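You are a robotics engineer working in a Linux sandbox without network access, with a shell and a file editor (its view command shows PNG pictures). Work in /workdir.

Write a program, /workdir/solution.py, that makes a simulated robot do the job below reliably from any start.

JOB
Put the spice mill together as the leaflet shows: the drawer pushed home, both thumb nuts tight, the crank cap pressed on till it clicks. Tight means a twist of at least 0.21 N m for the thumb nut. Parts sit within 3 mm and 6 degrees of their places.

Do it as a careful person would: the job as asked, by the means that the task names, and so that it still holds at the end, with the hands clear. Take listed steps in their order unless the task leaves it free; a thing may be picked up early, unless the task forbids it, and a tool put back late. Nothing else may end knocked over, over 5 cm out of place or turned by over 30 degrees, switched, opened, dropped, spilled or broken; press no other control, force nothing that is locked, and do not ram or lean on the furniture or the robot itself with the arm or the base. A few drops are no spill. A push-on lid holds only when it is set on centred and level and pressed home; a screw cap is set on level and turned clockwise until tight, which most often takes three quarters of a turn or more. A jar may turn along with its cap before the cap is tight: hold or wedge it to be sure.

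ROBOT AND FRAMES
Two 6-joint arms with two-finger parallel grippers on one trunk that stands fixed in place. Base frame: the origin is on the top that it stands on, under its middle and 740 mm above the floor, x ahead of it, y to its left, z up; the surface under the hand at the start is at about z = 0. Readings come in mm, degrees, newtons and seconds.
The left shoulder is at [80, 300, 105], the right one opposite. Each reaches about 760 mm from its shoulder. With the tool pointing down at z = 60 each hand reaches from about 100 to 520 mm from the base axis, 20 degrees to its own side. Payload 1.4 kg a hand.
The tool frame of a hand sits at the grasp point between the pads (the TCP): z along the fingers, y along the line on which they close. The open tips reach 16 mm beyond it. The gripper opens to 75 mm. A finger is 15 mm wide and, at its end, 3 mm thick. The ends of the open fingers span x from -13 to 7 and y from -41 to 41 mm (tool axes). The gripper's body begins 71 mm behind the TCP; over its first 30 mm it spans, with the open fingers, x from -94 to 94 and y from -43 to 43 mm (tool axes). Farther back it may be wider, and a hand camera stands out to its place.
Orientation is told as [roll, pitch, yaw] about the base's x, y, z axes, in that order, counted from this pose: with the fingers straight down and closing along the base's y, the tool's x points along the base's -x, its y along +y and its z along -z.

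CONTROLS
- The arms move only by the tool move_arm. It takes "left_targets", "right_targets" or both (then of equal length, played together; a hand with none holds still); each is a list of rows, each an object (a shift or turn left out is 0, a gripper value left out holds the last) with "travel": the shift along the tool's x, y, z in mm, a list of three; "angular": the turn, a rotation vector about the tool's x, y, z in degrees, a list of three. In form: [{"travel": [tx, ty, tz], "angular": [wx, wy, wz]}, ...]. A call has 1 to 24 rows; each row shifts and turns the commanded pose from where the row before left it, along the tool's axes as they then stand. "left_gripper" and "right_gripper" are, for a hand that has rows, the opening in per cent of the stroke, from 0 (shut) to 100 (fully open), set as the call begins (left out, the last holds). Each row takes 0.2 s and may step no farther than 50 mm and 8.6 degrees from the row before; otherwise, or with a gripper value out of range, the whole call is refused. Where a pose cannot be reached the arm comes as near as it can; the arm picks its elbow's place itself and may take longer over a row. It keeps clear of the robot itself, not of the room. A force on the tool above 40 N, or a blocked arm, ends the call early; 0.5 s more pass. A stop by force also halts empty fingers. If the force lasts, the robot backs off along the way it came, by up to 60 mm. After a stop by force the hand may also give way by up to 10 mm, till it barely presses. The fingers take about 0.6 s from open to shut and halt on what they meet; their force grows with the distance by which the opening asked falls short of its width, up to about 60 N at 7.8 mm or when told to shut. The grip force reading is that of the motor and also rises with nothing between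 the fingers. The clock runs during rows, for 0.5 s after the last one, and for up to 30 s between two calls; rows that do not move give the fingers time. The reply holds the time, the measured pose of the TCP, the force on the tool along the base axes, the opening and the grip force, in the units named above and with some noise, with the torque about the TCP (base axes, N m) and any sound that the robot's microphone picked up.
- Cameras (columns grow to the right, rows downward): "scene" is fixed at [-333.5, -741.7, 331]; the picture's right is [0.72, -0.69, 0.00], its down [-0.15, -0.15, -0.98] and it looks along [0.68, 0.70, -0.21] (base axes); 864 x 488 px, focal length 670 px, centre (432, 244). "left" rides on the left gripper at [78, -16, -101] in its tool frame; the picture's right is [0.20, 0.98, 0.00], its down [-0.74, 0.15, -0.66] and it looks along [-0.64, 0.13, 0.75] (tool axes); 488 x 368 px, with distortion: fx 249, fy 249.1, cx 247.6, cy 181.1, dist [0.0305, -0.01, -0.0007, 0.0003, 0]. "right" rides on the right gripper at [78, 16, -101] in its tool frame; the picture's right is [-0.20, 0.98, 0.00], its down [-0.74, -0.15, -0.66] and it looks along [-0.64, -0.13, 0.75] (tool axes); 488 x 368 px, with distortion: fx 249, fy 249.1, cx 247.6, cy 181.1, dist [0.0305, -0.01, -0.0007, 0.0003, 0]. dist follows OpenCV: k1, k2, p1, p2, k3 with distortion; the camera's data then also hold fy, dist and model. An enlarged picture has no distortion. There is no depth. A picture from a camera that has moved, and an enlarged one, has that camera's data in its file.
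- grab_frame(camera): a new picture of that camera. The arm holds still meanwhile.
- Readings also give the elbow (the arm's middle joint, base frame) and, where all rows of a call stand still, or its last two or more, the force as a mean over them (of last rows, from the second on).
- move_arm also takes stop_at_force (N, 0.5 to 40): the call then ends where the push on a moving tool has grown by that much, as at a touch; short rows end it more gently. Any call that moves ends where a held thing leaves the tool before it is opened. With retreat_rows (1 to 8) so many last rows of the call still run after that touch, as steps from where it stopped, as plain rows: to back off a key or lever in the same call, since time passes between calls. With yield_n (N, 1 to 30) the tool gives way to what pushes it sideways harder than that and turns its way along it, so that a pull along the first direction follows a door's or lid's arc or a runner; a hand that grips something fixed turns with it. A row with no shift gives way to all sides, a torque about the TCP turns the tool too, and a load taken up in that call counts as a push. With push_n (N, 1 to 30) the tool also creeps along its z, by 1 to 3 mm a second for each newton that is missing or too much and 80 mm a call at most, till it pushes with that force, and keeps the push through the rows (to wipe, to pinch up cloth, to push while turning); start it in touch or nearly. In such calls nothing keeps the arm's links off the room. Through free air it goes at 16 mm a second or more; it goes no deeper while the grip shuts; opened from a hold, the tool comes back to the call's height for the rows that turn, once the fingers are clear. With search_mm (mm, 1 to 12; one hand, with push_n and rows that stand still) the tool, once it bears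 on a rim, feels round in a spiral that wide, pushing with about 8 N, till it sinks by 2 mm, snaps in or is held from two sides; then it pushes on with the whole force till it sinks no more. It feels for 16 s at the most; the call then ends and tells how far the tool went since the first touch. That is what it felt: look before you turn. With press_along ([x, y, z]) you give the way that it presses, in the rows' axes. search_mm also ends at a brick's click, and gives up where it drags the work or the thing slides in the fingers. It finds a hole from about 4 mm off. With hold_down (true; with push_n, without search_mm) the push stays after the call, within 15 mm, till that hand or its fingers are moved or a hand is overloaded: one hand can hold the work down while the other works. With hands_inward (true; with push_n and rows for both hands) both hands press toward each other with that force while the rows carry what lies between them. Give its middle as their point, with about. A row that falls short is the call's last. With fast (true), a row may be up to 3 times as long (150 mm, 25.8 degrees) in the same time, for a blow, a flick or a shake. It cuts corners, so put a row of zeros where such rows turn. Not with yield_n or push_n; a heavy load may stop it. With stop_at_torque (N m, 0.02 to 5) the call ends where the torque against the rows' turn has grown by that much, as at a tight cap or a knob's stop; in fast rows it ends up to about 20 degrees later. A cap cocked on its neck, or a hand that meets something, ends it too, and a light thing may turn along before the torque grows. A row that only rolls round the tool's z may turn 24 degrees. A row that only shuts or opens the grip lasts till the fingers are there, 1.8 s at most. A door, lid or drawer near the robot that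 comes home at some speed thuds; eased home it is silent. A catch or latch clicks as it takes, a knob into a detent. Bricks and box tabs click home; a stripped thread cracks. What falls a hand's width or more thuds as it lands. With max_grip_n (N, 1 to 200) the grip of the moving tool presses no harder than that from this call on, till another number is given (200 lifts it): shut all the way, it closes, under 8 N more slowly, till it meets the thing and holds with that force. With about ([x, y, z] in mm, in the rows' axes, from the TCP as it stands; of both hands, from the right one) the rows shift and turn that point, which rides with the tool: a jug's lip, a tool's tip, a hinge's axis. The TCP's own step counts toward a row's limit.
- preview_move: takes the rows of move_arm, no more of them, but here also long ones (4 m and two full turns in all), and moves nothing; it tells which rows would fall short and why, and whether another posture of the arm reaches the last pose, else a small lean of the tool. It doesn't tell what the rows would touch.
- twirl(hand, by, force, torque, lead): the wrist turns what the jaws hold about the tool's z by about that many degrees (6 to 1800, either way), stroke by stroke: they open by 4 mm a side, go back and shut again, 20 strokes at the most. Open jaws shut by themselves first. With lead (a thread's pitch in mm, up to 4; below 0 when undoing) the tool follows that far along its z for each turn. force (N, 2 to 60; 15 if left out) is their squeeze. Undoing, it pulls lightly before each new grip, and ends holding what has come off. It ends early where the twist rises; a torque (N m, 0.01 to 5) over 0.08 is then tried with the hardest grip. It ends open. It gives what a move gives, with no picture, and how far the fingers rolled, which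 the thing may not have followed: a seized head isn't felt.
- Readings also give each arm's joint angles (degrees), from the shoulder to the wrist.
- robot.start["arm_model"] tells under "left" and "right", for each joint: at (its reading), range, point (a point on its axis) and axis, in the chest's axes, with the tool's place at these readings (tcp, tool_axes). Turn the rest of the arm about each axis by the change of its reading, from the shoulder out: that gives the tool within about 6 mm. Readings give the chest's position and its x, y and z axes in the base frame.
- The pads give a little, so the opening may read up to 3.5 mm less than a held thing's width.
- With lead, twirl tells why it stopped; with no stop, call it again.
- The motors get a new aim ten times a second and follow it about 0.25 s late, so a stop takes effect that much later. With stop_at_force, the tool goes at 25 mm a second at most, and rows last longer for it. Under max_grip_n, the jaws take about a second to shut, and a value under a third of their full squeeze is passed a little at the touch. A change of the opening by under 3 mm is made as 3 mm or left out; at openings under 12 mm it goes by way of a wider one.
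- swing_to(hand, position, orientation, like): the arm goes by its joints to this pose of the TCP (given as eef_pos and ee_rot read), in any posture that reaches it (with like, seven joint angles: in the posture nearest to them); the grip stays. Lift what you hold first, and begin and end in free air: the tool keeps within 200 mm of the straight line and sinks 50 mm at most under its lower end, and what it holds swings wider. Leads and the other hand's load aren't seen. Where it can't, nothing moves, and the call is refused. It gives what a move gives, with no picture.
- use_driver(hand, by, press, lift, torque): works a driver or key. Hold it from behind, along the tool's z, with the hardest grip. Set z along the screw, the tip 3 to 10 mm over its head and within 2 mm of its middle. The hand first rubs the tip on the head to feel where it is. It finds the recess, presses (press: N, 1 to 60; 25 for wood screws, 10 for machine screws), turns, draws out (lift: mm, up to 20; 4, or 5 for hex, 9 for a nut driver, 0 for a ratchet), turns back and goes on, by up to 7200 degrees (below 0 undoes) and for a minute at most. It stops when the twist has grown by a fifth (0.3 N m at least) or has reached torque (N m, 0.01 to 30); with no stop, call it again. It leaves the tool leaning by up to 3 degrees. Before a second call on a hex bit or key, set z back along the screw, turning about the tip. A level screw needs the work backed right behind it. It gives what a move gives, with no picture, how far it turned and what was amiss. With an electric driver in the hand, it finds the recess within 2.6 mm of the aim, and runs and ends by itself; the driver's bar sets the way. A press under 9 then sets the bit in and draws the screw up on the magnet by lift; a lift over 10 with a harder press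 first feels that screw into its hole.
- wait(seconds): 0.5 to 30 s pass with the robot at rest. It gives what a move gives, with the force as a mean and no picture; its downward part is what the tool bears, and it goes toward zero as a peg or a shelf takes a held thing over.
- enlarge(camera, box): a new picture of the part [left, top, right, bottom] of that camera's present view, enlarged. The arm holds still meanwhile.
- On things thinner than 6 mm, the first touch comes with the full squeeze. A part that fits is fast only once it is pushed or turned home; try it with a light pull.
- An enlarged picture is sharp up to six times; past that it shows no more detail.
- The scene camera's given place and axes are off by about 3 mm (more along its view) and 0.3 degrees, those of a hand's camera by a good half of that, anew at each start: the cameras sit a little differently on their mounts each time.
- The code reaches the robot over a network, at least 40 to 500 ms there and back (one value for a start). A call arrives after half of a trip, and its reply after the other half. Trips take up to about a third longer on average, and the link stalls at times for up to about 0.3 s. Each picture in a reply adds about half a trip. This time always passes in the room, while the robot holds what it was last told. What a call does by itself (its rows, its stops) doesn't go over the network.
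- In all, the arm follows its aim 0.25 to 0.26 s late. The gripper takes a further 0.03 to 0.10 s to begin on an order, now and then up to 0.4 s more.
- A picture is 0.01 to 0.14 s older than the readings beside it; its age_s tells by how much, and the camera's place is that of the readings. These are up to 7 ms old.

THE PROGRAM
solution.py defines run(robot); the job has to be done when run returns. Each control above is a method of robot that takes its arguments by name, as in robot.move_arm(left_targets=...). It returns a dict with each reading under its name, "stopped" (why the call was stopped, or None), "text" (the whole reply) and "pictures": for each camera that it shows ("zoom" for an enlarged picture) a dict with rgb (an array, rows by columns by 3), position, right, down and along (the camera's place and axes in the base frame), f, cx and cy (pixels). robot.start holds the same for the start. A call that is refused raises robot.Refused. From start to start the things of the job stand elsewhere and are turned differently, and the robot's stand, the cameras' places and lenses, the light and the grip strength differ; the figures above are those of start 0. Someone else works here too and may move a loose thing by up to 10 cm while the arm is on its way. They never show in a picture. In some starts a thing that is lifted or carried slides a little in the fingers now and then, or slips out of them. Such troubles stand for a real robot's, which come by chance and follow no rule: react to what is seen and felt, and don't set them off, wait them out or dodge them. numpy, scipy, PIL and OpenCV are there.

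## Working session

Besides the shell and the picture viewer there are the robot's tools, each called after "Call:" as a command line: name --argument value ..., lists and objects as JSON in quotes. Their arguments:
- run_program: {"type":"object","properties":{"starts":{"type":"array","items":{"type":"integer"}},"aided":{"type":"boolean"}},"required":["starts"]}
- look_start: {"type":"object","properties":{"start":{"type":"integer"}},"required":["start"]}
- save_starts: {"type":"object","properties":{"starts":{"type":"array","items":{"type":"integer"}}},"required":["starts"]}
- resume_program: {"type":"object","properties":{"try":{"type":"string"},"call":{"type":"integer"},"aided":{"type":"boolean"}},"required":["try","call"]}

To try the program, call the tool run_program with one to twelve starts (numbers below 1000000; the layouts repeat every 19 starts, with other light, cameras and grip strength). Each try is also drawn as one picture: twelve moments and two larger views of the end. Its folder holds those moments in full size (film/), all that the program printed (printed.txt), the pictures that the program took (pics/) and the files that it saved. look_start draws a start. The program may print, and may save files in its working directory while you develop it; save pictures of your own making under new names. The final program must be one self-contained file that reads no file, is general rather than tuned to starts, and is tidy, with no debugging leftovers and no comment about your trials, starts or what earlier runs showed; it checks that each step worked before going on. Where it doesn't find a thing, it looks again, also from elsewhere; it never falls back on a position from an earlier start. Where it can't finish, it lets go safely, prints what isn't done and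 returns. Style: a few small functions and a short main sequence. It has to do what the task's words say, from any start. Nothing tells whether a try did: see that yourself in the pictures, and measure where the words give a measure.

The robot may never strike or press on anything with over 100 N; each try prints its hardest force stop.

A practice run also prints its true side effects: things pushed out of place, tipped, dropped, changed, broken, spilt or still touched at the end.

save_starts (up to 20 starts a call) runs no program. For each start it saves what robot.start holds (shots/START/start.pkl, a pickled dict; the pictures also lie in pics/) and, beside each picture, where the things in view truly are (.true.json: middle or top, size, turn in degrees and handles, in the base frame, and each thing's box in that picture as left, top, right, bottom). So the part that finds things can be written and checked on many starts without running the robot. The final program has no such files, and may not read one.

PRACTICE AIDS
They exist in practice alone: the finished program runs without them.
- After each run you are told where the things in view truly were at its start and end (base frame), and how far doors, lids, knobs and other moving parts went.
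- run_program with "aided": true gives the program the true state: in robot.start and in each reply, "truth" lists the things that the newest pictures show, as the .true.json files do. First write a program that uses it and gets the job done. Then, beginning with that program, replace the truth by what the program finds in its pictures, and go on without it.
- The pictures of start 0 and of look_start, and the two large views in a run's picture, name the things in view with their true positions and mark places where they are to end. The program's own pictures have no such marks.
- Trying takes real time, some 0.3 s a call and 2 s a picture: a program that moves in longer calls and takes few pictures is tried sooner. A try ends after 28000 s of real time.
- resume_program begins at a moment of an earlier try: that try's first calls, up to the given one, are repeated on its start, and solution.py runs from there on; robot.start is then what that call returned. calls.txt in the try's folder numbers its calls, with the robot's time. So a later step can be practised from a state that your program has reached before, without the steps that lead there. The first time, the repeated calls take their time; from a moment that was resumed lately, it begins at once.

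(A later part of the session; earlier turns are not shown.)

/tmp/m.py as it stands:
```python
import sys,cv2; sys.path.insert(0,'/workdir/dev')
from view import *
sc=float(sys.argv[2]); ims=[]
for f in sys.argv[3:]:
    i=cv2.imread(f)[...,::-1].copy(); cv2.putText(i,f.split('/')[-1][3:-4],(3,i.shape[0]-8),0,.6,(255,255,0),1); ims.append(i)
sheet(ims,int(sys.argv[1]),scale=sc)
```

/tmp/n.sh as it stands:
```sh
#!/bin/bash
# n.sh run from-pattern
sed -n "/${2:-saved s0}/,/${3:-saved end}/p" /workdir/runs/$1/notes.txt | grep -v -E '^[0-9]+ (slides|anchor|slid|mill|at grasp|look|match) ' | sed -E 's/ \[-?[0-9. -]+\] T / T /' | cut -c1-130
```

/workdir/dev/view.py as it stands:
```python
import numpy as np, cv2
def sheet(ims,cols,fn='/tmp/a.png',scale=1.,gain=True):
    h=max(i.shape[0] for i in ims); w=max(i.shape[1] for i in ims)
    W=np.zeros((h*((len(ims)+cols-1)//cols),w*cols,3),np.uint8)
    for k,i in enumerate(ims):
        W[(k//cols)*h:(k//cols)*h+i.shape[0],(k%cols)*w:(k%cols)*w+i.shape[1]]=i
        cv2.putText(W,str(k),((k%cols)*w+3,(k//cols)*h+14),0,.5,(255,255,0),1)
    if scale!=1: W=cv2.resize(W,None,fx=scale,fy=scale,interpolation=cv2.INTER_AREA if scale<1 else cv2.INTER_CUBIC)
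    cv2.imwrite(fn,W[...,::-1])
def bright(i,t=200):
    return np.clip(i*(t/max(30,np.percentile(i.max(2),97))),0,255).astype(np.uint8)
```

Call:
run_program --starts '[30,19]' --aided true

```text
start 30: the program ran to its end; ended at 1196 s after 621 calls; force stops 0; side effects: none; picture: runs/052_start30/film.png
truly, at the start (base frame, mm): spice drawer middle [327.0, 431.0, 35.0], turned 142.0 degrees; brass bush middle [197.0, 317.0, 9.0], turned -126.0 degrees; burr shaft middle [507.0, 201.0, 16.0], turned -156.0 degrees; ring burr middle [491.0, 432.0, 31.0], turned 73.0 degrees; copper hopper middle [373.0, 300.0, 36.0], turned -90.0 degrees; black pillar middle [473.0, -260.0, 48.0], turned -90.0 degrees; black pillar middle [473.0, -320.0, 48.0], turned -90.0 degrees; bridge bar middle [273.0, -210.0, 24.0], turned -90.0 degrees; white spacer middle [505.0, -243.0, 19.0], turned 64.0 degrees; red grind ring middle [175.0, -237.0, 5.0], turned 143.0 degrees; mill crank middle [408.0, -200.0, 41.0], turned -90.0 degrees; thumb nut middle [307.0, -121.0, 19.0], turned 165.0 degrees; thumb nut middle [477.0, -88.0, 7.0], turned 110.0 degrees; red crank cap middle [508.0, -174.0, 21.0], turned 162.0 degrees; cream parts board middle [373.0, -240.0, 13.0], turned -90.0 degrees; cream burr board middle [373.0, 360.0, 14.0], turned -90.0 degrees
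truly, at the end (base frame, mm): spice drawer middle [359.0, 59.0, 35.0], turned -90.0 degrees; brass bush middle [386.0, 59.0, 73.0], turned 169.0 degrees; burr shaft middle [386.0, 59.0, 133.0], turned -88.0 degrees; ring burr middle [386.0, 61.0, 91.0], turned 90.0 degrees; copper hopper middle [387.0, 61.0, 128.0], turned -163.0 degrees; black pillar middle [387.0, 108.0, 116.0], turned -79.0 degrees; black pillar middle [387.0, 11.0, 116.0], turned -17.0 degrees; bridge bar middle [386.0, 60.0, 157.0], turned -90.0 degrees; white spacer middle [386.0, 59.0, 168.0], turned 80.0 degrees; red grind ring middle [386.0, 59.0, 179.0], turned -172.0 degrees; mill crank middle [387.0, 23.0, 203.0], turned -88.0 degrees; thumb nut middle [387.0, 108.0, 173.0], turned -161.0 degrees; thumb nut middle [387.0, 12.0, 173.0], turned -45.0 degrees; red crank cap middle [386.0, 59.0, 201.0], turned -135.0 degrees; cream burr board middle [373.0, 360.0, 14.0], turned -90.0 degrees; cream parts board middle [373.0, -240.0, 13.0], turned -90.0 degrees
calls 111 cpu 101 real 270 board [2 0] | board [2 0] | drawer [1 0 0] | bush [2 0 0] | shaft [0 0 2] | burr [2 0 0] | hopper [1 0 0] | pillar [2 0 0] | pillar [2 0 0] | bridge [1 0 0] | nut [0 1 0] | nut [1 1 0] | spacer [3 0 0] | ring [ 1 -1  0] | crank [1 0 0] | cap [1 0 0]
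drawer [-1 -1 -1] t0 y0 | bush [ 0 -1  0] t0 | shaft [ 0 -1  0] t0 | burr [0 1 0] t0 y180 | hopper [0 1 0] t0 | pillar [  0 -97   0] t0 | pillar [ 0 -1  0] t0 | bridge [0 0 1] t0 y0 | nut [  0 -96   6] t0 | nut [0 0 6] t0 | spacer [ 0 -1  1] t1 | ring [ 0 -1  0] t3 | crank [ 0 -2 -1] t3 y2 | cap [ 0 -1  1] t0 mill [370.0, 60.0] -90.0
calls 621 real 1350

start 19: the program ran to its end; ended at 1381 s after 523 calls; force stops 0; side effects: none; picture: runs/052_start19/film.png
truly, at the start (base frame, mm): spice drawer middle [300.0, 372.0, 35.0], turned 169.0 degrees; brass bush middle [233.0, 240.0, 22.0], turned -90.0 degrees; burr shaft middle [426.0, 266.0, 78.0], turned -151.0 degrees; ring burr middle [422.0, 388.0, 31.0], turned -109.0 degrees; copper hopper middle [312.0, 236.0, 36.0], turned -38.0 degrees; black pillar middle [402.0, -310.0, 48.0], turned -89.0 degrees; black pillar middle [402.0, -370.0, 48.0], turned -89.0 degrees; bridge bar middle [201.0, -263.0, 24.0], turned -89.0 degrees; white spacer middle [362.0, -148.0, 9.0], turned -163.0 degrees; red grind ring middle [179.0, -377.0, 17.0], turned -174.0 degrees; mill crank middle [336.0, -251.0, 41.0], turned -89.0 degrees; thumb nut middle [314.0, -173.0, 19.0], turned 163.0 degrees; thumb nut middle [305.0, -379.0, 19.0], turned -165.0 degrees; red crank cap middle [377.0, -223.0, 21.0], turned -68.0 degrees; cream burr board middle [323.0, 310.0, 14.0], turned -90.0 degrees; cream parts board middle [301.0, -291.0, 13.0], turned -89.0 degrees
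truly, at the end (base frame, mm): spice drawer middle [310.0, 10.0, 35.0], turned -90.0 degrees; brass bush middle [338.0, 9.0, 73.0], turned -29.0 degrees; burr shaft middle [337.0, 9.0, 134.0], turned -148.0 degrees; ring burr middle [335.0, 10.0, 153.0], turned 86.0 degrees; copper hopper middle [312.0, 236.0, 36.0], turned -38.0 degrees; black pillar middle [402.0, -310.0, 48.0], turned -89.0 degrees; black pillar middle [402.0, -370.0, 48.0], turned -89.0 degrees; bridge bar middle [201.0, -263.0, 24.0], turned -89.0 degrees; white spacer middle [362.0, -148.0, 9.0], turned -163.0 degrees; red grind ring middle [179.0, -377.0, 17.0], turned -174.0 degrees; mill crank middle [336.0, -251.0, 41.0], turned -89.0 degrees; thumb nut middle [314.0, -173.0, 19.0], turned 163.0 degrees; thumb nut middle [305.0, -379.0, 19.0], turned -165.0 degrees; red crank cap middle [377.0, -223.0, 21.0], turned -68.0 degrees; cream burr board middle [323.0, 310.0, 14.0], turned -90.0 degrees; cream parts board middle [301.0, -291.0, 13.0], turned -89.0 degrees
calls 130 cpu 111 real 318 board [ 1 -3] | board [-1 -1] | drawer [1 0 0] | bush [ 1 -2 -1] | shaft [ 1 -2  0] | burr [ 2 -3  0] | hopper [ 1 -2  0] | pillar [-1 -1  0] | pillar [0 0 0] | bridge [0 0 0] | nut [ 0 -1  0] | nut [-1 -1  0] | spacer [-1  0  1] tilt 82/90 | ring [-1 -1  0] | crank [ 0 -1  0] | cap [-1 -1  0]
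burr: the burr is not seen in its place
burr: not to be found: burr
burr: not to be found: burr
burr: not to be found: burr
burr: not to be found: burr
burr: not to be found: burr
burr: not to be found: burr
Traceback (most recent call last):
  File "solution.py", line 2003, in run
    persist(cell,step,part); H.note('TRUE',H.errors(cell,[part])); H.save(cell,f's{k+1}')
    ~~~~~~~^^^^^^^^^^^^^^^^
  File "solution.py", line 1939, in persist
    raise Trouble(f"{step.__name__} failed for the {part.name}")
<run_path>.Trouble: fit_part failed for the burr
drawer [-1  0 -1] t0 y0 | bush [ 0 -1  0] t0 | shaft [ 0 -1  1] t0 mill [321.0, 10.0] -90.0
calls 523 real 1362
```

```bash
cd /workdir; /tmp/n.sh 052_start19 "saved s3" "saved end" | head -70
```

```text
261 == saved s3 cpu 155 real 578 clock 574.50
261 pick burr left 19.33 [ 0.  0.5 -0.9] -0.50
268 fit burr 1 [55.7] T [ 3 -2  1] 0/0
270 fit burr 1 [56.3] T [ 3 -2  1] 0/0
272 gripped 57.70 58.00 58.20 [ 0.9 0.4 0.1 -0.1 0.2 0.1]
274 fit burr 1 [53.1] T [ 4 -2  2] 0/0
274 place 1.38 24
277 fit burr 1 [52.4] T [ 4 -2  1] 1/1
277 place 1.26 24
279 hop 0 127 [ 1.6 -0.7 -7.4] [ 3.4 -1.8 -0.3]
284 fit burr 7 [52.3 50.6 12.6] T [  1   7 -11] 1/43
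284 miss [-0.5 -1.5 9.5] [0. 0.] [ 0.2 -0.7 -0.8]
286 lined [-0.4 0.5 1.6]
287 hop 0 103 [ 1.3 -0.3 -8.8] [ 1.3 -1.5 -1.9]
288 seated [-1.6 3.7 56.7] [-2.6 5.1 13.1]
292 result burr [13.7 8.7] T [  2  -1 -58] 0/44
292 TROUBLE burr the burr is not seen in its place 
298 result burr [31.5 24.6] T [ 2  0 35] 0/44
331 TROUBLE burr not to be found: burr 
336 result burr [28.3 29. ] T [ 3 -1 29] 1/44
370 TROUBLE burr not to be found: burr 
375 result burr [27.6 22.9] T [ 3  0 39] 0/44
409 TROUBLE burr not to be found: burr 
414 result burr [30.9 29. ] T [ 2  0 26] 1/44
447 TROUBLE burr not to be found: burr 
452 result burr [32.6 27.6] T [ 2  0 28] 0/44
487 TROUBLE burr not to be found: burr 
492 result burr [32.1 19.4] T [ 2  1 58] 1/44
522 TROUBLE burr not to be found: burr 
523 == saved end cpu 366 real 1362 clock 1368.40
```

```bash
cd /workdir; /tmp/n.sh 052_start30 | grep -E "pick|TROUBLE|put down|hand over|hop|TRUE|press" | cut -c1-110
```

```text
111 pick drawer left 5.23 [ 0.4 0.6 -0.7] -0.74
123 put down drawer [182.8 29.6  0. ] [0. 0. 1.]
129 pick drawer right 26.00 [-0.  0.8 -0.6] -0.64
155 hop 0 87 [5.8 0.3 0.2] [-1.7 -0.4 -0.6]
160 TRUE drawer [-2  0 -1] t0 y0 mill [371.0, 60.0] -90.0
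160 pick bush left 19.38 [ 0.1 0.2 -1. ] -0.21
187 hop 0 8 [ 0.5 0.1 -4.8] [ 1.3 -0.2 -0.1]
192 TRUE bush [-2  0  0] t0 mill [371.0, 60.0] -90.0
192 pick shaft left 23.09 [ 0.3 0.5 -0.8] 0.28
219 hop 0 14 [-0.1 -2.1 -6.8] [-0.3 -0.6 -0.8]
224 TRUE shaft [-2 -1  0] t0 mill [371.0, 60.0] -90.0
224 pick burr left 4.29 [ 0.8 0.2 -0.6] -0.81
237 put down burr [217.4 167.5  0. ] [ 0. -0. 1.]
242 pick burr left 22.41 [ 0.1 -0.8 -0.6] -0.81
258 hop 0 127 [ 2.3 0.3 -9.1] [ 1.9 -0.9 -0.8]
268 hop 0 103 [ 1.3 -1.2 0. ] [-0.1 -0.2 2.1]
269 hop 1 103 [-1.2 -1.6 -7.5] [ 1. -0.3 -2. ]
274 TRUE burr [0 1 0] t0 y180 mill [371.0, 60.0] -90.0
274 pick hopper left 26.52 [ 0.7 -0. -0.7] -0.74
280 fit hopper 1 [72.5] T [3 0 0] 2/0
282 fit hopper 1 [68.8] T [2 0 1] 2/0
288 fit hopper 1 [78.3] T [ 3 -1  0] 2/0
291 fit hopper 1 [68.3] T [1 0 1] 1/2
293 hop 0 95 [-0.4 -0.2 -6. ] [ 2.5 -0.9 1.4]
298 fit hopper 1 [67.5 56.4 52.8] T [1 0 0] 0/1
301 hop 0 6 [ 0.8 -0.1 -2. ] [0.6 0. 2.6]
302 hop 1 6 [ 1.5 1.2 -5.2] [0.9 0.7 0.4]
307 result hopper [64.9 56.2] T [ 1 -1  0] 0/0
307 TRUE hopper [0 1 0] t0 mill [371.0, 60.0] -90.0
307 pick pillar right 22.05 [ 0.9 -0.1 -0.4] -0.91
333 hop 0 95 [ 0.3 0.5 -7.1] [0.6 1.2 0.8]
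338 TRUE pillar [0 0 0] t0 mill [371.0, 60.0] -90.0
338 pick pillar right 24.73 [ 0.8 -0.2 -0.6] -0.81
358 hop 0 95 [ 1.3 -1.3 -8.6] [1.2 1. 2.3]
363 TRUE pillar [ 0 -1  0] t0 mill [371.0, 60.0] -90.0
363 pick bridge right 17.78 [-0.  0.7 -0.7] -0.74
386 hop 0 47 [ 1.3 -0.1 -7.7] [ 2.7 1.5 -0.2]
387 hop 0 37 [ 1.8 -0.4 -8.2] [3.8 2.3 1. ]
388 hop 0 30 [ 2.1 -0.9 -9.1] [ 3.3 1.6 -0.3]
397 hop 0 23 [ 0.6 -0.2 -6.5] [ 2.1 1.1 -1.1]
402 TRUE bridge [-2  0  1] t0 y0 mill [371.0, 60.0] -90.0
402 pick nut right 23.55 [ 0.6 0.5 -0.7] -0.74
425 hop 0 15 [ 0.5 0.6 -4.8] [ 0.9 1.5 -0.1]
430 TRUE nut [0 0 6] t0 mill [371.0, 60.0] -90.0
430 pick nut right 4.12 [ 0.7 0.1 -0.7] -0.74
441 put down nut [ 389.4 -314.7  25.8] [0.1 1. 0. ]
447 pick nut right 22.88 [ 0. -0. -1.] -0.00
468 hop 0 15 [ 0.4 -0.2 -7.4] [-0.2 0.6 0.9]
473 TRUE nut [0 0 6] t0 mill [370.0, 60.0] -90.0
473 pick spacer right 21.98 [ 0.6 0.4 -0.7] -0.74
496 hop 0 39 [ 0.8 -0.2 -7.8] [2.8 1.7 2.2]
497 hop 0 29 [ 0.2 -0.5 -6.4] [1.3 0.9 1.3]
498 hop 0 22 [ 0.1 0.6 -5.9] [ 1.2 -0.1 1.1]
503 TRUE spacer [ 0 -1  1] t0 mill [370.0, 60.0] -90.0
503 pick ring left 19.20 [ 0.2 -0.7 -0.7] -0.74
525 hop 0 25 [-0.8 -1.6 -5.2] [-0.1 -1.5 0.7]
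526 hop 0 15 [-0.5 -1.5 -4.7] [ 0.7 -0.8 1.2]
527 hop 0 8 [-0.4 -1.9 -5. ] [ 0.3 -0.4 1.3]
532 TRUE ring [-2 -1  0] t0 mill [370.0, 60.0] -90.0
536 TRUE shaft [ 0 -1  0] t0 mill [370.0, 60.0] -90.0
536 pick crank right 18.93 [-0.  0.7 -0.7] -0.74
561 hop 0 16 [-1.  0.9 -7.8] [2.6 1.1 1.2]
562 hop 0 6 [ 0.1 1. -5.5] [2.4 0.8 1.5]
567 TRUE crank [ 0 -2 -1] t4 y2 mill [370.0, 60.0] -90.0
567 pick cap right 21.02 [ 0.7 0.2 -0.7] -0.74
590 hop 0 8 [ 1.7 -0.9 -6.2] [0.5 1.2 0.3]
595 TRUE cap [0 0 2] t0 mill [370.0, 60.0] -90.0
595 pick cap left 36.23 [ 0.6 -0.2 -0.8] -0.59
608 press 6 0.09 [ 0.8 -0.8 5. ] [ 1.4 0.7 -0.7 -0.1 0.5 0.3] 
609 press 9 -0.69 [0. 0. 9.4] [ 1.4 1.  0.3 -0.2 0.4 0.2] 
610 press 12 -2.22 [ 1.2 0. 11.4] [ 2.9 -0.1 1. -0.2 0.6 0.4] 
613 TRUE cap [ 0 -1  1] t0 mill [370.0, 60.0] -90.0
618 TRUE crank [ 0 -2 -1] t3 y2 mill [370.0, 60.0] -90.0
```

View /workdir/runs/052_start19/film.png

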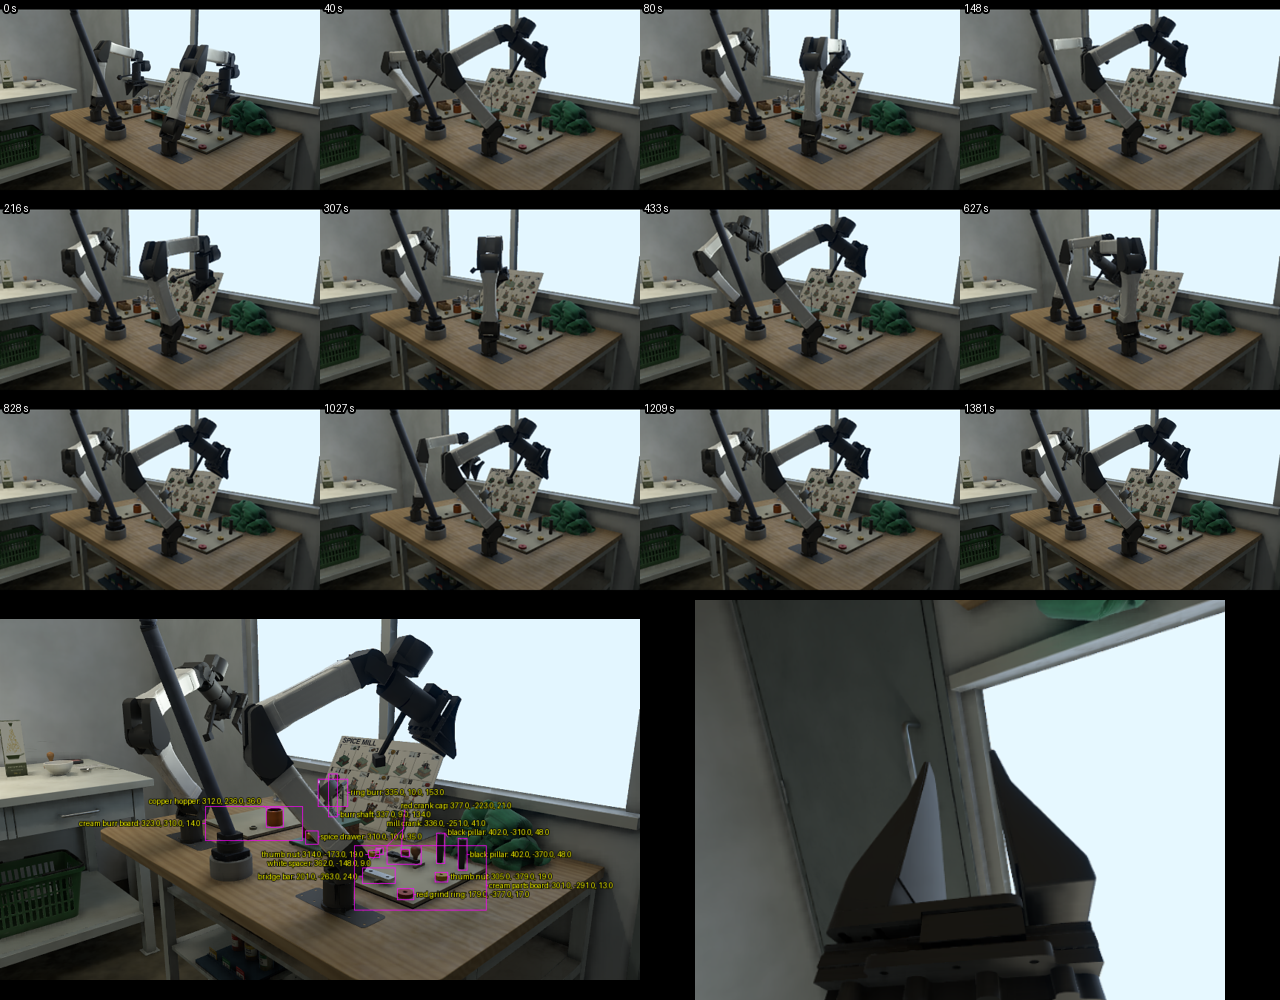

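```bash
cd /workdir/runs/052_start19; ls fit* | sed -n '/fit027/,/fit030/p'; python3 /tmp/m.py 3 0.55 fit0277* fit0284* fit0292* fit0298*; grep -E "^(27[4-9]|28[0-9]) " texts.txt | cut -c1-260 | head -30
```

```text
fit0270_burr_fit.jpg
fit0274_burr_fit.jpg
fit0277_burr_fit.jpg
fit0284_burr_fit.jpg
fit0292_burr_result.jpg
fit0298_burr_result.jpg
fit0314_burr_match.jpg
fit0325_burr_match.jpg
fit0331_burr_match.jpg
fit0336_burr_result.jpg
fit0355_burr_match.jpg
fit0362_burr_match.jpg
fit0368_burr_match.jpg
fit0375_burr_result.jpg
fit0379_burr_match.jpg
fit0390_burr_match.jpg
fit0391_burr_match.jpg
fit0400_burr_match.jpg
fit0414_burr_result.jpg
fit0446_burr_match.jpg
fit0447_burr_match.jpg
fit0452_burr_result.jpg
fit0458_burr_match.jpg
fit0483_burr_match.jpg
fit0484_burr_match.jpg
fit0492_burr_result.jpg
274 enlarge {'camera': 'left', 'box': [59, 4, 437, 289]} 1.31 times; it has an f, cx and cy of its own
275 move_arm {} clock: 608.6 | left_eef_pos: [290.4, 91.4, 304.4] | left_ee_rot: [-24.9, -22.5, 1.0] | left_force: [-0.3, 0.2, -4.7] | left_ft_torque: [0.0, -0.02, 0.03] | left_finger_gap: 57.7 | left_finger_force: 58.5 | left_joint angles: [33.3, -1.1, 0.0, 6
276 move_arm {} clock: 612.2 | left_eef_pos: [327.1, 12.0, 262.5] | left_ee_rot: [-2.2, -33.7, -69.9] | left_force: [-0.8, 2.5, -4.4] | left_ft_torque: [0.02, 0.03, -0.01] | left_finger_gap: 57.7 | left_finger_force: 58.5 | left_joint angles: [42.6, 15.8, 0.0,
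277 enlarge {'camera': 'left', 'box': [59, 3, 437, 288]} 1.31 times; it has an f, cx and cy of its own
278 move_arm {} clock: 617.2 | left_eef_pos: [327.1, 11.8, 262.7] | left_ee_rot: [-2.1, -33.8, -70.0] | left_force: [-0.9, 0.5, -4.8] | left_ft_torque: [-0.01, 0.01, 0.01] | left_finger_gap: 57.7 | left_finger_force: 58.5 | left_joint angles: [42.6, 15.9, 0.0,
279 move_arm {} clock: 619.4 | left_eef_pos: [327.0, 11.6, 235.3] | left_ee_rot: [-2.9, -33.1, -69.2] | left_force: [3.4, -1.8, -0.3] | left_ft_torque: [0.07, 0.04, 0.04] | left_finger_gap: 57.7 | left_finger_force: 58.1 | left_joint angles: [42.6, 13.2, 0.0, 
280 move_arm {} clock: 620.7 | left_eef_pos: [326.2, 10.8, 229.6] | left_ee_rot: [-2.4, -33.9, -69.6] | left_force: [2.9, -1.1, 0.9] | left_ft_torque: [-0.02, 0.01, -0.04] | left_finger_gap: 57.7 | left_finger_force: 58.4 | left_joint angles: [42.7, 11.6, 0.0,
281 enlarge {'camera': 'left', 'box': [52, 0, 453, 302]} 1.24 times; it has an f, cx and cy of its own
282 enlarge {'camera': 'right', 'box': [116, 0, 471, 267]} 1.40 times; it has an f, cx and cy of its own
283 move_arm {} clock: 627.4 | left_eef_pos: [324.9, 9.8, 237.8] | left_ee_rot: [-1.9, -35.7, -70.2] | left_force: [-0.2, -0.6, -2.6] | left_ft_torque: [-0.02, -0.02, -0.01] | left_finger_gap: 57.6 | left_finger_force: 57.7 | left_joint angles: [42.7, 10.4, 0.
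284 enlarge {'camera': 'right', 'box': [136, 0, 432, 223]} 1.67 times; it has an f, cx and cy of its own
285 move_arm {} clock: 631.8 | left_eef_pos: [325.0, 11.0, 224.3] | left_ee_rot: [-1.7, -34.0, -69.5] | left_force: [2.8, -2.4, -0.9] | left_ft_torque: [0.06, 0.09, -0.03] | left_finger_gap: 57.6 | left_finger_force: 57.6 | left_joint angles: [43.2, 10.4, 0.0,
286 move_arm {} clock: 632.9 | left_eef_pos: [327.0, 13.2, 221.8] | left_ee_rot: [-1.7, -33.7, -68.8] | left_force: [1.2, -1.0, -1.1] | left_ft_torque: [0.04, 0.06, -0.08] | left_finger_gap: 57.6 | left_finger_force: 57.6 | left_joint angles: [42.9, 10.4, 0.0,
287 move_arm {} clock: 634.8 | left_eef_pos: [327.7, 11.3, 211.5] | left_ee_rot: [-1.7, -33.7, -68.9] | left_force: [1.3, -1.5, -1.9] | left_ft_torque: [0.05, 0.02, 0.01] | left_finger_gap: 57.6 | left_finger_force: 57.7 | left_joint angles: [43.0, 10.1, 0.0, 
288 move_arm {} clock: 638.2 | left_eef_pos: [322.8, 15.4, 174.5] | left_ee_rot: [0.0, -36.9, -69.3] | left_force: [-2.6, 5.1, 13.1] | left_ft_torque: [0.11, 0.26, 0.03] | left_finger_gap: 57.5 | left_finger_force: 56.9 | left_joint angles: [43.0, 3.5, 0.0, 94
289 move_arm {'left_gripper': 91.33333333333333} clock: 639.7 | left_eef_pos: [326.4, 14.1, 170.1] | left_ee_rot: [0.0, -36.8, -69.3] | left_force: [1.7, -0.9, 1.4] | left_ft_torque: [-0.01, 0.0, 0.01] | left_finger_gap: 68.5 | left_finger_force: 0.0 | left_jo
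```

View /tmp/a.png

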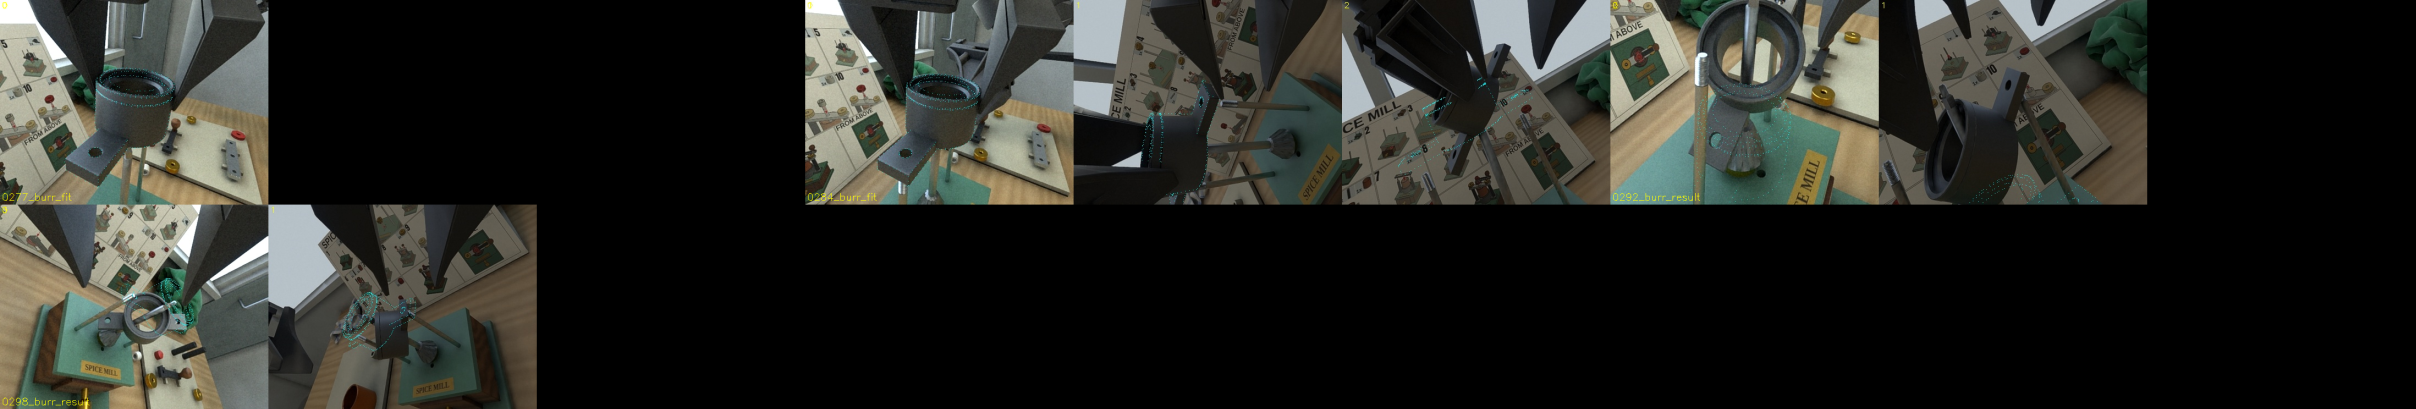

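```bash
cd /workdir/runs/052_start19; python3 /tmp/m.py 1 1.0 fit0284* fit0292* ; python3 - <<'E'
import re
for l in open('texts.txt'):
    n=int(l.split()[0]) if l.split() and l.split()[0].isdigit() else -1
    if 278<=n<=290 and 'move_arm' in l:
        print(n, re.findall(r'left_eef_pos: \S+ \S+ \S+|left_ee_rot: \S+ \S+ \S+|right_eef_pos: \S+ \S+ \S+|right_force: \S+ \S+ \S+|left_force: \S+ \S+ \S+|right_ee_rot: \S+ \S+ \S+',l), l.split('chest axes')[-1][60:].strip())
E
```

```text
278 ['left_eef_pos: [327.1, 11.8, 262.7]', 'left_ee_rot: [-2.1, -33.8, -70.0]', 'left_force: [-0.9, 0.5, -4.8]', 'right_eef_pos: [320.4, -70.8, 180.1]', 'right_ee_rot: [62.7, 3.5, -23.9]', 'right_force: [-0.1, -0.6, 0.2]'] 
279 ['left_eef_pos: [327.0, 11.6, 235.3]', 'left_ee_rot: [-2.9, -33.1, -69.2]', 'left_force: [3.4, -1.8, -0.3]', 'right_eef_pos: [320.2, -70.8, 179.8]', 'right_ee_rot: [62.7, 3.5, -23.8]', 'right_force: [0.6, -1.1, 0.7]'] 
280 ['left_eef_pos: [326.2, 10.8, 229.6]', 'left_ee_rot: [-2.4, -33.9, -69.6]', 'left_force: [2.9, -1.1, 0.9]', 'right_eef_pos: [320.1, -70.8, 178.9]', 'right_ee_rot: [62.7, 3.6, -23.9]', 'right_force: [0.0, -0.5, -0.6]'] 
283 ['left_eef_pos: [324.9, 9.8, 237.8]', 'left_ee_rot: [-1.9, -35.7, -70.2]', 'left_force: [-0.2, -0.6, -2.6]', 'right_eef_pos: [244.7, -27.6, 232.2]', 'right_ee_rot: [32.2, -50.6, -36.5]', 'right_force: [0.0, -0.2, 0.7]'] 
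285 ['left_eef_pos: [325.0, 11.0, 224.3]', 'left_ee_rot: [-1.7, -34.0, -69.5]', 'left_force: [2.8, -2.4, -0.9]', 'right_eef_pos: [244.7, -27.7, 231.8]', 'right_ee_rot: [32.1, -50.6, -36.5]', 'right_force: [-0.4, -0.1, 1.3]'] 
286 ['left_eef_pos: [327.0, 13.2, 221.8]', 'left_ee_rot: [-1.7, -33.7, -68.8]', 'left_force: [1.2, -1.0, -1.1]', 'right_eef_pos: [244.8, -27.7, 231.7]', 'right_ee_rot: [32.1, -50.6, -36.4]', 'right_force: [-0.3, 0.0, 0.7]'] 
287 ['left_eef_pos: [327.7, 11.3, 211.5]', 'left_ee_rot: [-1.7, -33.7, -68.9]', 'left_force: [1.3, -1.5, -1.9]', 'right_eef_pos: [244.7, -27.9, 231.6]', 'right_ee_rot: [32.0, -50.6, -36.4]', 'right_force: [-0.2, -1.3, 0.5]'] 
288 ['left_eef_pos: [322.8, 15.4, 174.5]', 'left_ee_rot: [0.0, -36.9, -69.3]', 'left_force: [-2.6, 5.1, 13.1]', 'right_eef_pos: [244.7, -27.9, 231.3]', 'right_ee_rot: [31.9, -50.6, -36.3]', 'right_force: [-0.7, -0.6, 1.3]'] 
289 ['left_eef_pos: [326.4, 14.1, 170.1]', 'left_ee_rot: [0.0, -36.8, -69.3]', 'left_force: [1.7, -0.9, 1.4]', 'right_eef_pos: [244.7, -28.0, 231.2]', 'right_ee_rot: [31.9, -50.7, -36.3]', 'right_force: [-0.2, -0.6, 0.6]'] 
290 ['left_eef_pos: [319.4, 40.0, 205.7]', 'left_ee_rot: [0.0, -36.5, -68.9]', 'left_force: [0.3, -0.4, -1.6]', 'right_eef_pos: [244.7, -28.0, 231.1]', 'right_ee_rot: [31.9, -50.7, -36.3]', 'right_force: [-0.2, 0.9, 0.7]'] 
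```

View /tmp/a.png

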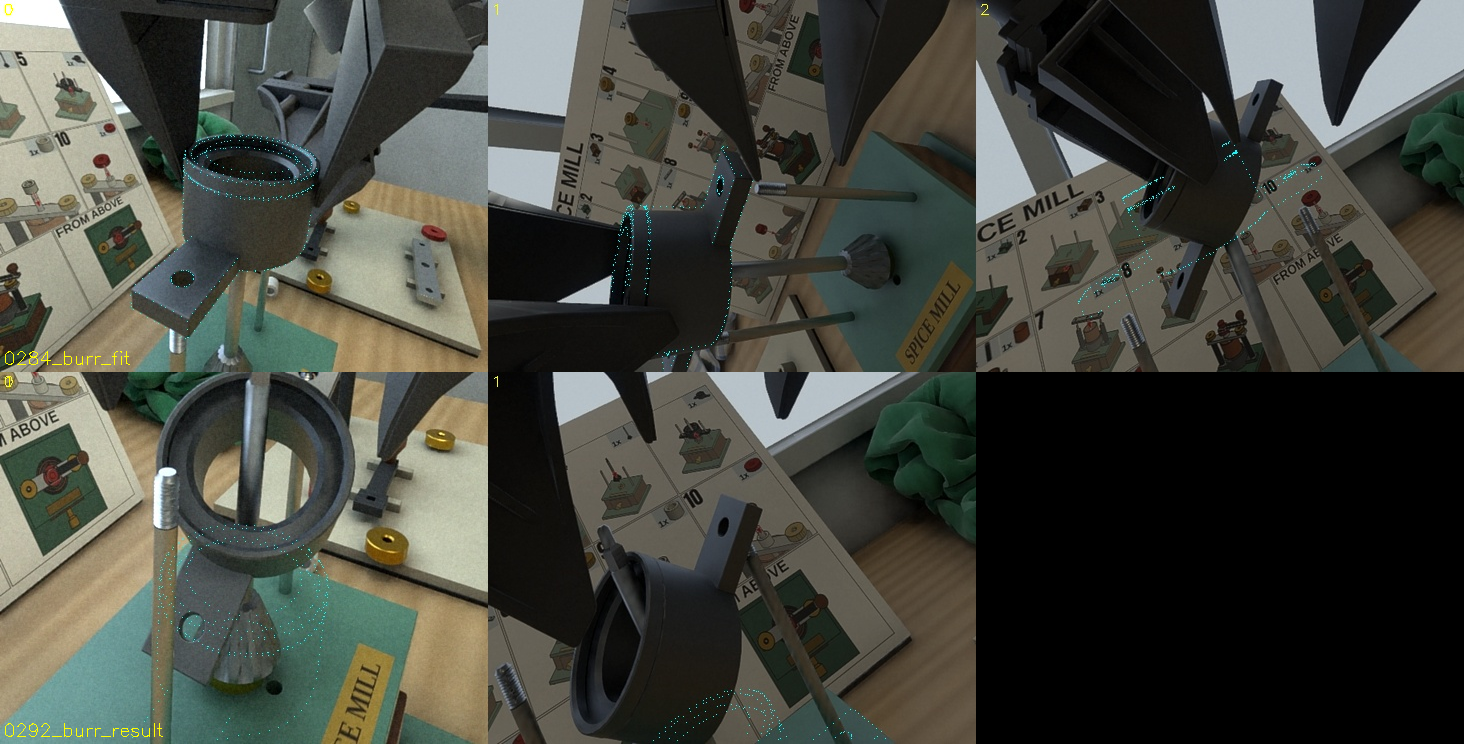

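```bash
cd /workdir/runs; for d in 04[0-9]_* 05*; do [ -f $d/notes.txt ] && awk -v d=$d '/ place /{stop=$4} / pick /{p=$3} / seated /{print d,p,stop,$0}' $d/notes.txt; done | sed -E 's/\[ +/[/g' | awk '{gsub(/[\[\]]/,""); z=($2=="drawer")?-$6:$8; if (z-$3>2.5) print}' | head -30
```

```text
048_start4 pillar 0 309 seated -7.4 16.1 5.4 -0.6 2.2 2.6
048_start8 nut 6 505 seated 1.2 0.4 11.7 -2.5 -0.6 5.5
049_start22 bridge 0 345 seated 1.8 -1.1 8.6 -0.4 -0.1 3.1
049_start29 shaft 0 191 seated 0.4 0.4 9.9 -6. -2.5 9.1
049_start29 pillar 0 313 seated -0.  1.8 3.7 -1.8 -0.5 1.6
049_start29 pillar 0 342 seated 0.9 -0.9 5.2 -1.5 -1.9 2.5
049_start29 nut 6 481 seated 0.8 0.5 11.5 -2.2 -0.2 4.2
052_start19 burr 24 288 seated -1.6 3.7 56.7 -2.6 5.1 13.1
```

```bash
cd /workdir; cat src/10_geometry.py | sed -n 60,209p; cat src/20_models.py
```

```text
def inverse(pose):
    out = np.array(pose)
    out[..., :3, :3] = np.swapaxes(pose[..., :3, :3], -1, -2)
    out[..., :3, 3:] = -out[..., :3, :3] @ pose[..., :3, 3:]
    return out


def apply(pose, points):
    points = np.asarray(points, float)
    if points.ndim == 1:
        return pose[..., :3, :3] @ points + pose[..., :3, 3]
    return points @ np.swapaxes(pose[..., :3, :3], -1, -2) + pose[..., None, :3, 3]


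def length(vectors):
    return np.linalg.norm(vectors, axis=-1)


def unit(vectors):
    return vectors / (length(vectors)[..., None] + 1e-12)


def angle_between(a, b):
    return np.degrees(np.arccos(np.clip((unit(a) * unit(b)).sum(-1), -1, 1)))


def swing(a, b, centre=(0, 0, 0)):
    """The least turn about centre that takes direction a to direction b."""
    return twist(np.r_[0, 0, 0, unit(np.cross(a, b) + 1e-9) * angle_between(a, b)], centre)


def combine(*stacks):
    """All products of one pose from each stack."""
    poses = np.eye(4)[None]
    for stack in stacks:
        poses = (poses[:, None] @ np.reshape(stack, (-1, 4, 4))[None]).reshape(-1, 4, 4)
    return poses


def box(x0, x1, y0, y1, z0, z1):
    return np.array([(x, y, z) for x in (x0, x1) for y in (y0, y1) for z in (z0, z1)], float)


def lathe(*profile, x=0.0, y=0.0):
    """Corners of a convex turned piece, from pairs of radius and height."""
    angles = np.radians(np.arange(0, 360, 10))
    return np.concatenate([np.c_[x + r * np.cos(angles), y + r * np.sin(angles), np.full(36, z)]
                           for r, z in profile])


def cylinder(radius, z0, z1, x=0.0, y=0.0):
    return lathe((radius, z0), (radius, z1), x=x, y=y)


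class Shape:
    """Convex pieces less convex bores, with points along the edges that a camera may see."""

    def __init__(self, pieces, bores=(), step=1.5):
        self.pieces = list(pieces)
        hulls = [ConvexHull(corners) for corners in [*pieces, *bores]]
        planes = [np.unique(hull.equations.round(6) + 0.0, axis=0) for hull in hulls]
        self.solids, self.bores = planes[:len(pieces)], planes[len(pieces):]
        corners = np.concatenate(self.pieces)
        self.low, self.high = corners.min(0), corners.max(0)
        self.middle, self.size = (self.low + self.high) / 2, length(self.high - self.low)
        rows = np.concatenate([self.edge_rows(hull, i >= len(pieces), step) for i, hull in enumerate(hulls)])
        rows = rows[abs(self.distance(rows[:, :3])) < 0.05]
        self.points, self.tangents, self.face_a, self.face_b = np.split(rows[:, :12], 4, axis=1)
        self.in_bore, self.sharp = rows[:, 12] > 0, (self.face_a * self.face_b).sum(1) < 0.85

    @staticmethod
    def edge_rows(hull, is_bore, step):
        rows, normals = [], hull.equations[:, :3]
        for i, neighbours in enumerate(hull.neighbors):
            for corner, j in enumerate(neighbours):
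                if i < j and normals[i] @ normals[j] < (0.85 if is_bore else 0.99999):
                    a, b = hull.points[np.delete(hull.simplices[i], corner)]
                    count = max(1, round(length(b - a) / step))
                    rest = np.r_[unit(b - a), normals[i], normals[j], is_bore]
                    along = (np.arange(count)[:, None] + 0.5) / count
                    rows.append(np.c_[a + (b - a) * along, np.tile(rest, (count, 1))])
        return np.concatenate(rows)

    def distance(self, points):
        def outside(planes):
            return (points @ planes[:, :3].T + planes[:, 3]).max(1)
        distance = np.min([outside(planes) for planes in self.solids], 0)
        for planes in self.bores:
            distance = np.maximum(distance, -outside(planes))
        return distance

    def hides(self, eye, points, grow=-0.12):
        """Which of the points the shape hides from the eye."""
        def span(planes, grow):
            rate = (points - eye) @ planes[:, :3].T + 1e-12
            meet = -(planes[:, :3] @ eye + planes[:, 3] - grow) / rate
            return np.where(rate < 0, meet, 0).max(1).clip(0), np.where(rate > 0, meet, 1).min(1).clip(None, 1)
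        gaps = [span(planes, -grow) for planes in self.bores]
        hidden = np.zeros(len(points), bool)
        for planes in self.solids:
            enter, leave = span(planes, grow)
            for gap_start, gap_end in gaps + gaps:
                enter = np.where((gap_start <= enter) & (gap_end > enter), gap_end, enter)
            hidden |= enter < leave
        return hidden

    def outline(self, eye, most=700):
        """Indices of the edge points that show as lines from the eye."""
        front_a, front_b = (((eye - self.points) * face).sum(1) > 0 for face in (self.face_a, self.face_b))
        index = np.flatnonzero(self.in_bore | (front_a != front_b) | (self.sharp & front_a))
        index = index[np.linspace(0, len(index) - 1, min(most, len(index))).astype(int)]
        return index[~self.hides(eye, self.points[index])]

    @cached_property
    def core(self):
        """Points spread through the inside."""
        points = RANDOM.uniform(self.low, self.high, (4000, 3))
        return points[self.distance(points) < -1][:60]

    def cloud(self, spacing):
        """Points spread over the edges, for collision tests."""
        return self.points[np.unique((self.points / spacing).round(), axis=0, return_index=True)[1]]


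class Body:
    """A shape at a pose."""

    def __init__(self, shape, pose):
        self.shape, self.pose = shape, pose

    @property
    def middle(self):
        return apply(self.pose, self.shape.middle)

    def distance(self, points, within=60.0):
        """Distance of the points from the body, exact only when it is less than within."""
        local = apply(inverse(self.pose), points)
        distance = np.maximum(self.shape.low - local, local - self.shape.high).max(-1)
        near = distance < within
        if near.any():
            distance[near] = self.shape.distance(local[near])
        return distance

    def hides(self, eye, points, grow=-0.12):
        back = inverse(self.pose)
        rays = unit(points - eye)
        near = length(np.cross(self.middle - eye, rays)) < self.shape.size / 2 + abs(grow)
        if near.any():
            near[near] = self.shape.hides(apply(back, eye), apply(back, points[near]), grow)
        return near


# ---------------------------------------------------------------- models

ROD_Y, ROD_TOP, SHAFT_TOP, DECK, BOARD_TOP = 48.0, 175.0, 199.0, 72.0, 12.0
RODS = (ROD_Y, -ROD_Y)


def drum(radius, z0, z1, bevel=0.5):
    return lathe((radius - bevel, z0), (radius, z0 + bevel), (radius, z1 - bevel), (radius - bevel, z1))


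def mouth(radius, z, depth):
    """The chamfer of a bore that goes on from height z in the direction of depth."""
    return lathe((radius + abs(depth), z), (radius, z + depth))


def tube(radius, bore, height):
    return Shape([drum(radius, 0, height)], [cylinder(bore, 0, height), mouth(bore, 0, 1), mouth(bore, height, -1)])


MILL = Shape(
    [box(-54.9, 54.9, -65.9, 65.9, 62.2, DECK), box(-94.4, 60.9, -71.4, 71.4, 3.2, 11.3),
     box(-51.4, 51.4, 30.5, 61.7, 11.3, 62.2), box(-51.4, 51.4, -61.7, -30.5, 11.3, 62.2),
     box(-50.75, -36.6, -35.2, 35.2, 71, DECK + 0.04), *(cylinder(2.75, DECK, ROD_TOP - 0.3, y=y) for y in RODS)],
    [cylinder(7.05, 62.2, DECK), *(cylinder(2.6, 62.2, DECK, x=x) for x in (15.5, -15.5))], step=2)
DRAWER = Shape(
    [box(0, 86.5, -28.2, 28.2, 0, 35.5), box(-5.6, 0, -35.7, 35.7, 0, 45.6),
     *(apply(shift(z=25.8) @ turn(Y, -90), piece)
       for piece in (cylinder(4.7, 5.6, 19), lathe((4.7, 18.2), (8.7, 21.8), (8.7, 35), (7.8, 36))))],
    [box(4.2, 83.3, -24.2, 24.2, 3, 35.5)], step=2)
BUSH = Shape([drum(6.5, 0, 9), drum(12, 8, 17)], [cylinder(4.3, 0, 17), mouth(4.3, 17, -1.2)], step=1)
SHAFT = Shape([lathe((2.7, 0), (4, 1.7), (4, 14)), lathe((16, 14), (6.6, 36)), cylinder(4, 36, 115.5),
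               cylinder(3.4, 115.5, 122), lathe((2.45, 122), (2.45, 130.7), (1.5, 132))], step=1)
SQUARE = Shape([cylinder(4, 105, 115.5), box(-2.85, 2.85, -2.85, 2.85, 115.5, 122)], step=0.4)
BURR = Shape([drum(29, 0, 32), drum(29, 32, 38), box(-11, 11, -60, 60, 0, 8)],
             [cylinder(19.9, 0, 38), cylinder(26, 32, 38), *(cylinder(3.75, 0, 8, y=y) for y in RODS)])
HOPPER = Shape([drum(25.3, 0, 48)], [cylinder(22.1, 0, 48)])
PILLAR, SPACER, RING = tube(8, 3.5, 72), tube(9, 4.5, 14), tube(17, 4.5, 9)
BRIDGE = Shape([box(-11, 11, -60, 60, 0, 8)], [cylinder(4.5, 0, 8), *(cylinder(3.5, 0, 8, y=y) for y in RODS)])
NUT = Shape([drum(8, 0, 5), drum(14, 4, 14)], [cylinder(3.3, 0, 14), mouth(3.3, 0, 1), mouth(3.3, 14, -1)], step=1)
CRANK = Shape([box(-11, 11, -11, 11, 0, 8), box(-7, 7, -77, -10, 0, 8), cylinder(5, 8, 16, y=-69.3),
               lathe((5, 14.5), (11.7, 26), (11.7, 34.6), (10.7, 37.8), (3.8, 42), y=-69.3)],
              [box(-3.3, 3.3, -3.3, 3.3, 0, 8)])
CAP = Shape([lathe((9.5, 0), (10, 0.5), (10, 13), (5, 17))], [cylinder(2.9, 0, 9), mouth(2.9, 0, 1)], step=1)

BOARD = box(-145, 145, -120, 120, 2, BOARD_TOP)
BURR_BOARD = Shape([BOARD, cylinder(11.6, BOARD_TOP, 20.3, -90, -70), cylinder(9, BOARD_TOP, 28, 90, -70)], step=4)
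PARTS_BOARD = Shape([BOARD, *(box(x - 20, x + 20, y - 3.8, y + 3.8, BOARD_TOP, 20)
                              for x, y in ((-100, 60), (-100, 0), (35, 55), (35, -5))),
                     *(cylinder(2.75, BOARD_TOP, 40, 100, y) for y in (-20, -80))], step=4)
UNSEEN = Shape([box(110, 600, -750, 750, 0, 150)], step=99)
BACKDROP = Shape([np.array([(x + 0.5 * z, y, z) for x in (140, 400) for y in (-600, 600) for z in (0, 330)])], step=99)
STAND = Shape([cylinder(58, 0, 120), np.r_[cylinder(32, 90, 100), cylinder(32, 540, 550, x=-160)],
               *(box(12, 108, y - 112, y + 112, 0, 22) for y in (300, -300))], step=99)

FINGER_Z, FINGER_BACK, FINGER_THICK = (-80, -50, -33, -10, 16), (-98, -98, -60, -30, -6), (25, 25, 18, 7, 2.2)
FINGER_RIBS = [box(x, 6, 0, thick, z, z) for z, x, thick in zip(FINGER_Z, FINGER_BACK, FINGER_THICK)]
FINGERS = [Shape([np.concatenate(ribs) * (1, side, 1) for ribs in (FINGER_RIBS[:4], FINGER_RIBS[3:])], step=99)
           for side in (1, -1)]
PALM = Shape([box(-98, 7, -43, 43, -90, -57)], step=99)
LIMBS = [Shape(pieces, step=99) for pieces in (
    [box(-70, 50, -50, 50, -105, 50)], [box(-45, 45, -45, 45, -264, 45)],
    [np.r_[box(-92, -12, -40, 40, -250, -215), box(-42, 42, -42, 42, 0, 42)]], [box(-110, 42, -42, 42, -74, 42)],
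    [cylinder(38, -205, -90, x=-44), box(-108, 0, -24, 24, -124, -90), box(0, 108, -38, 38, -132, -84)])]
```

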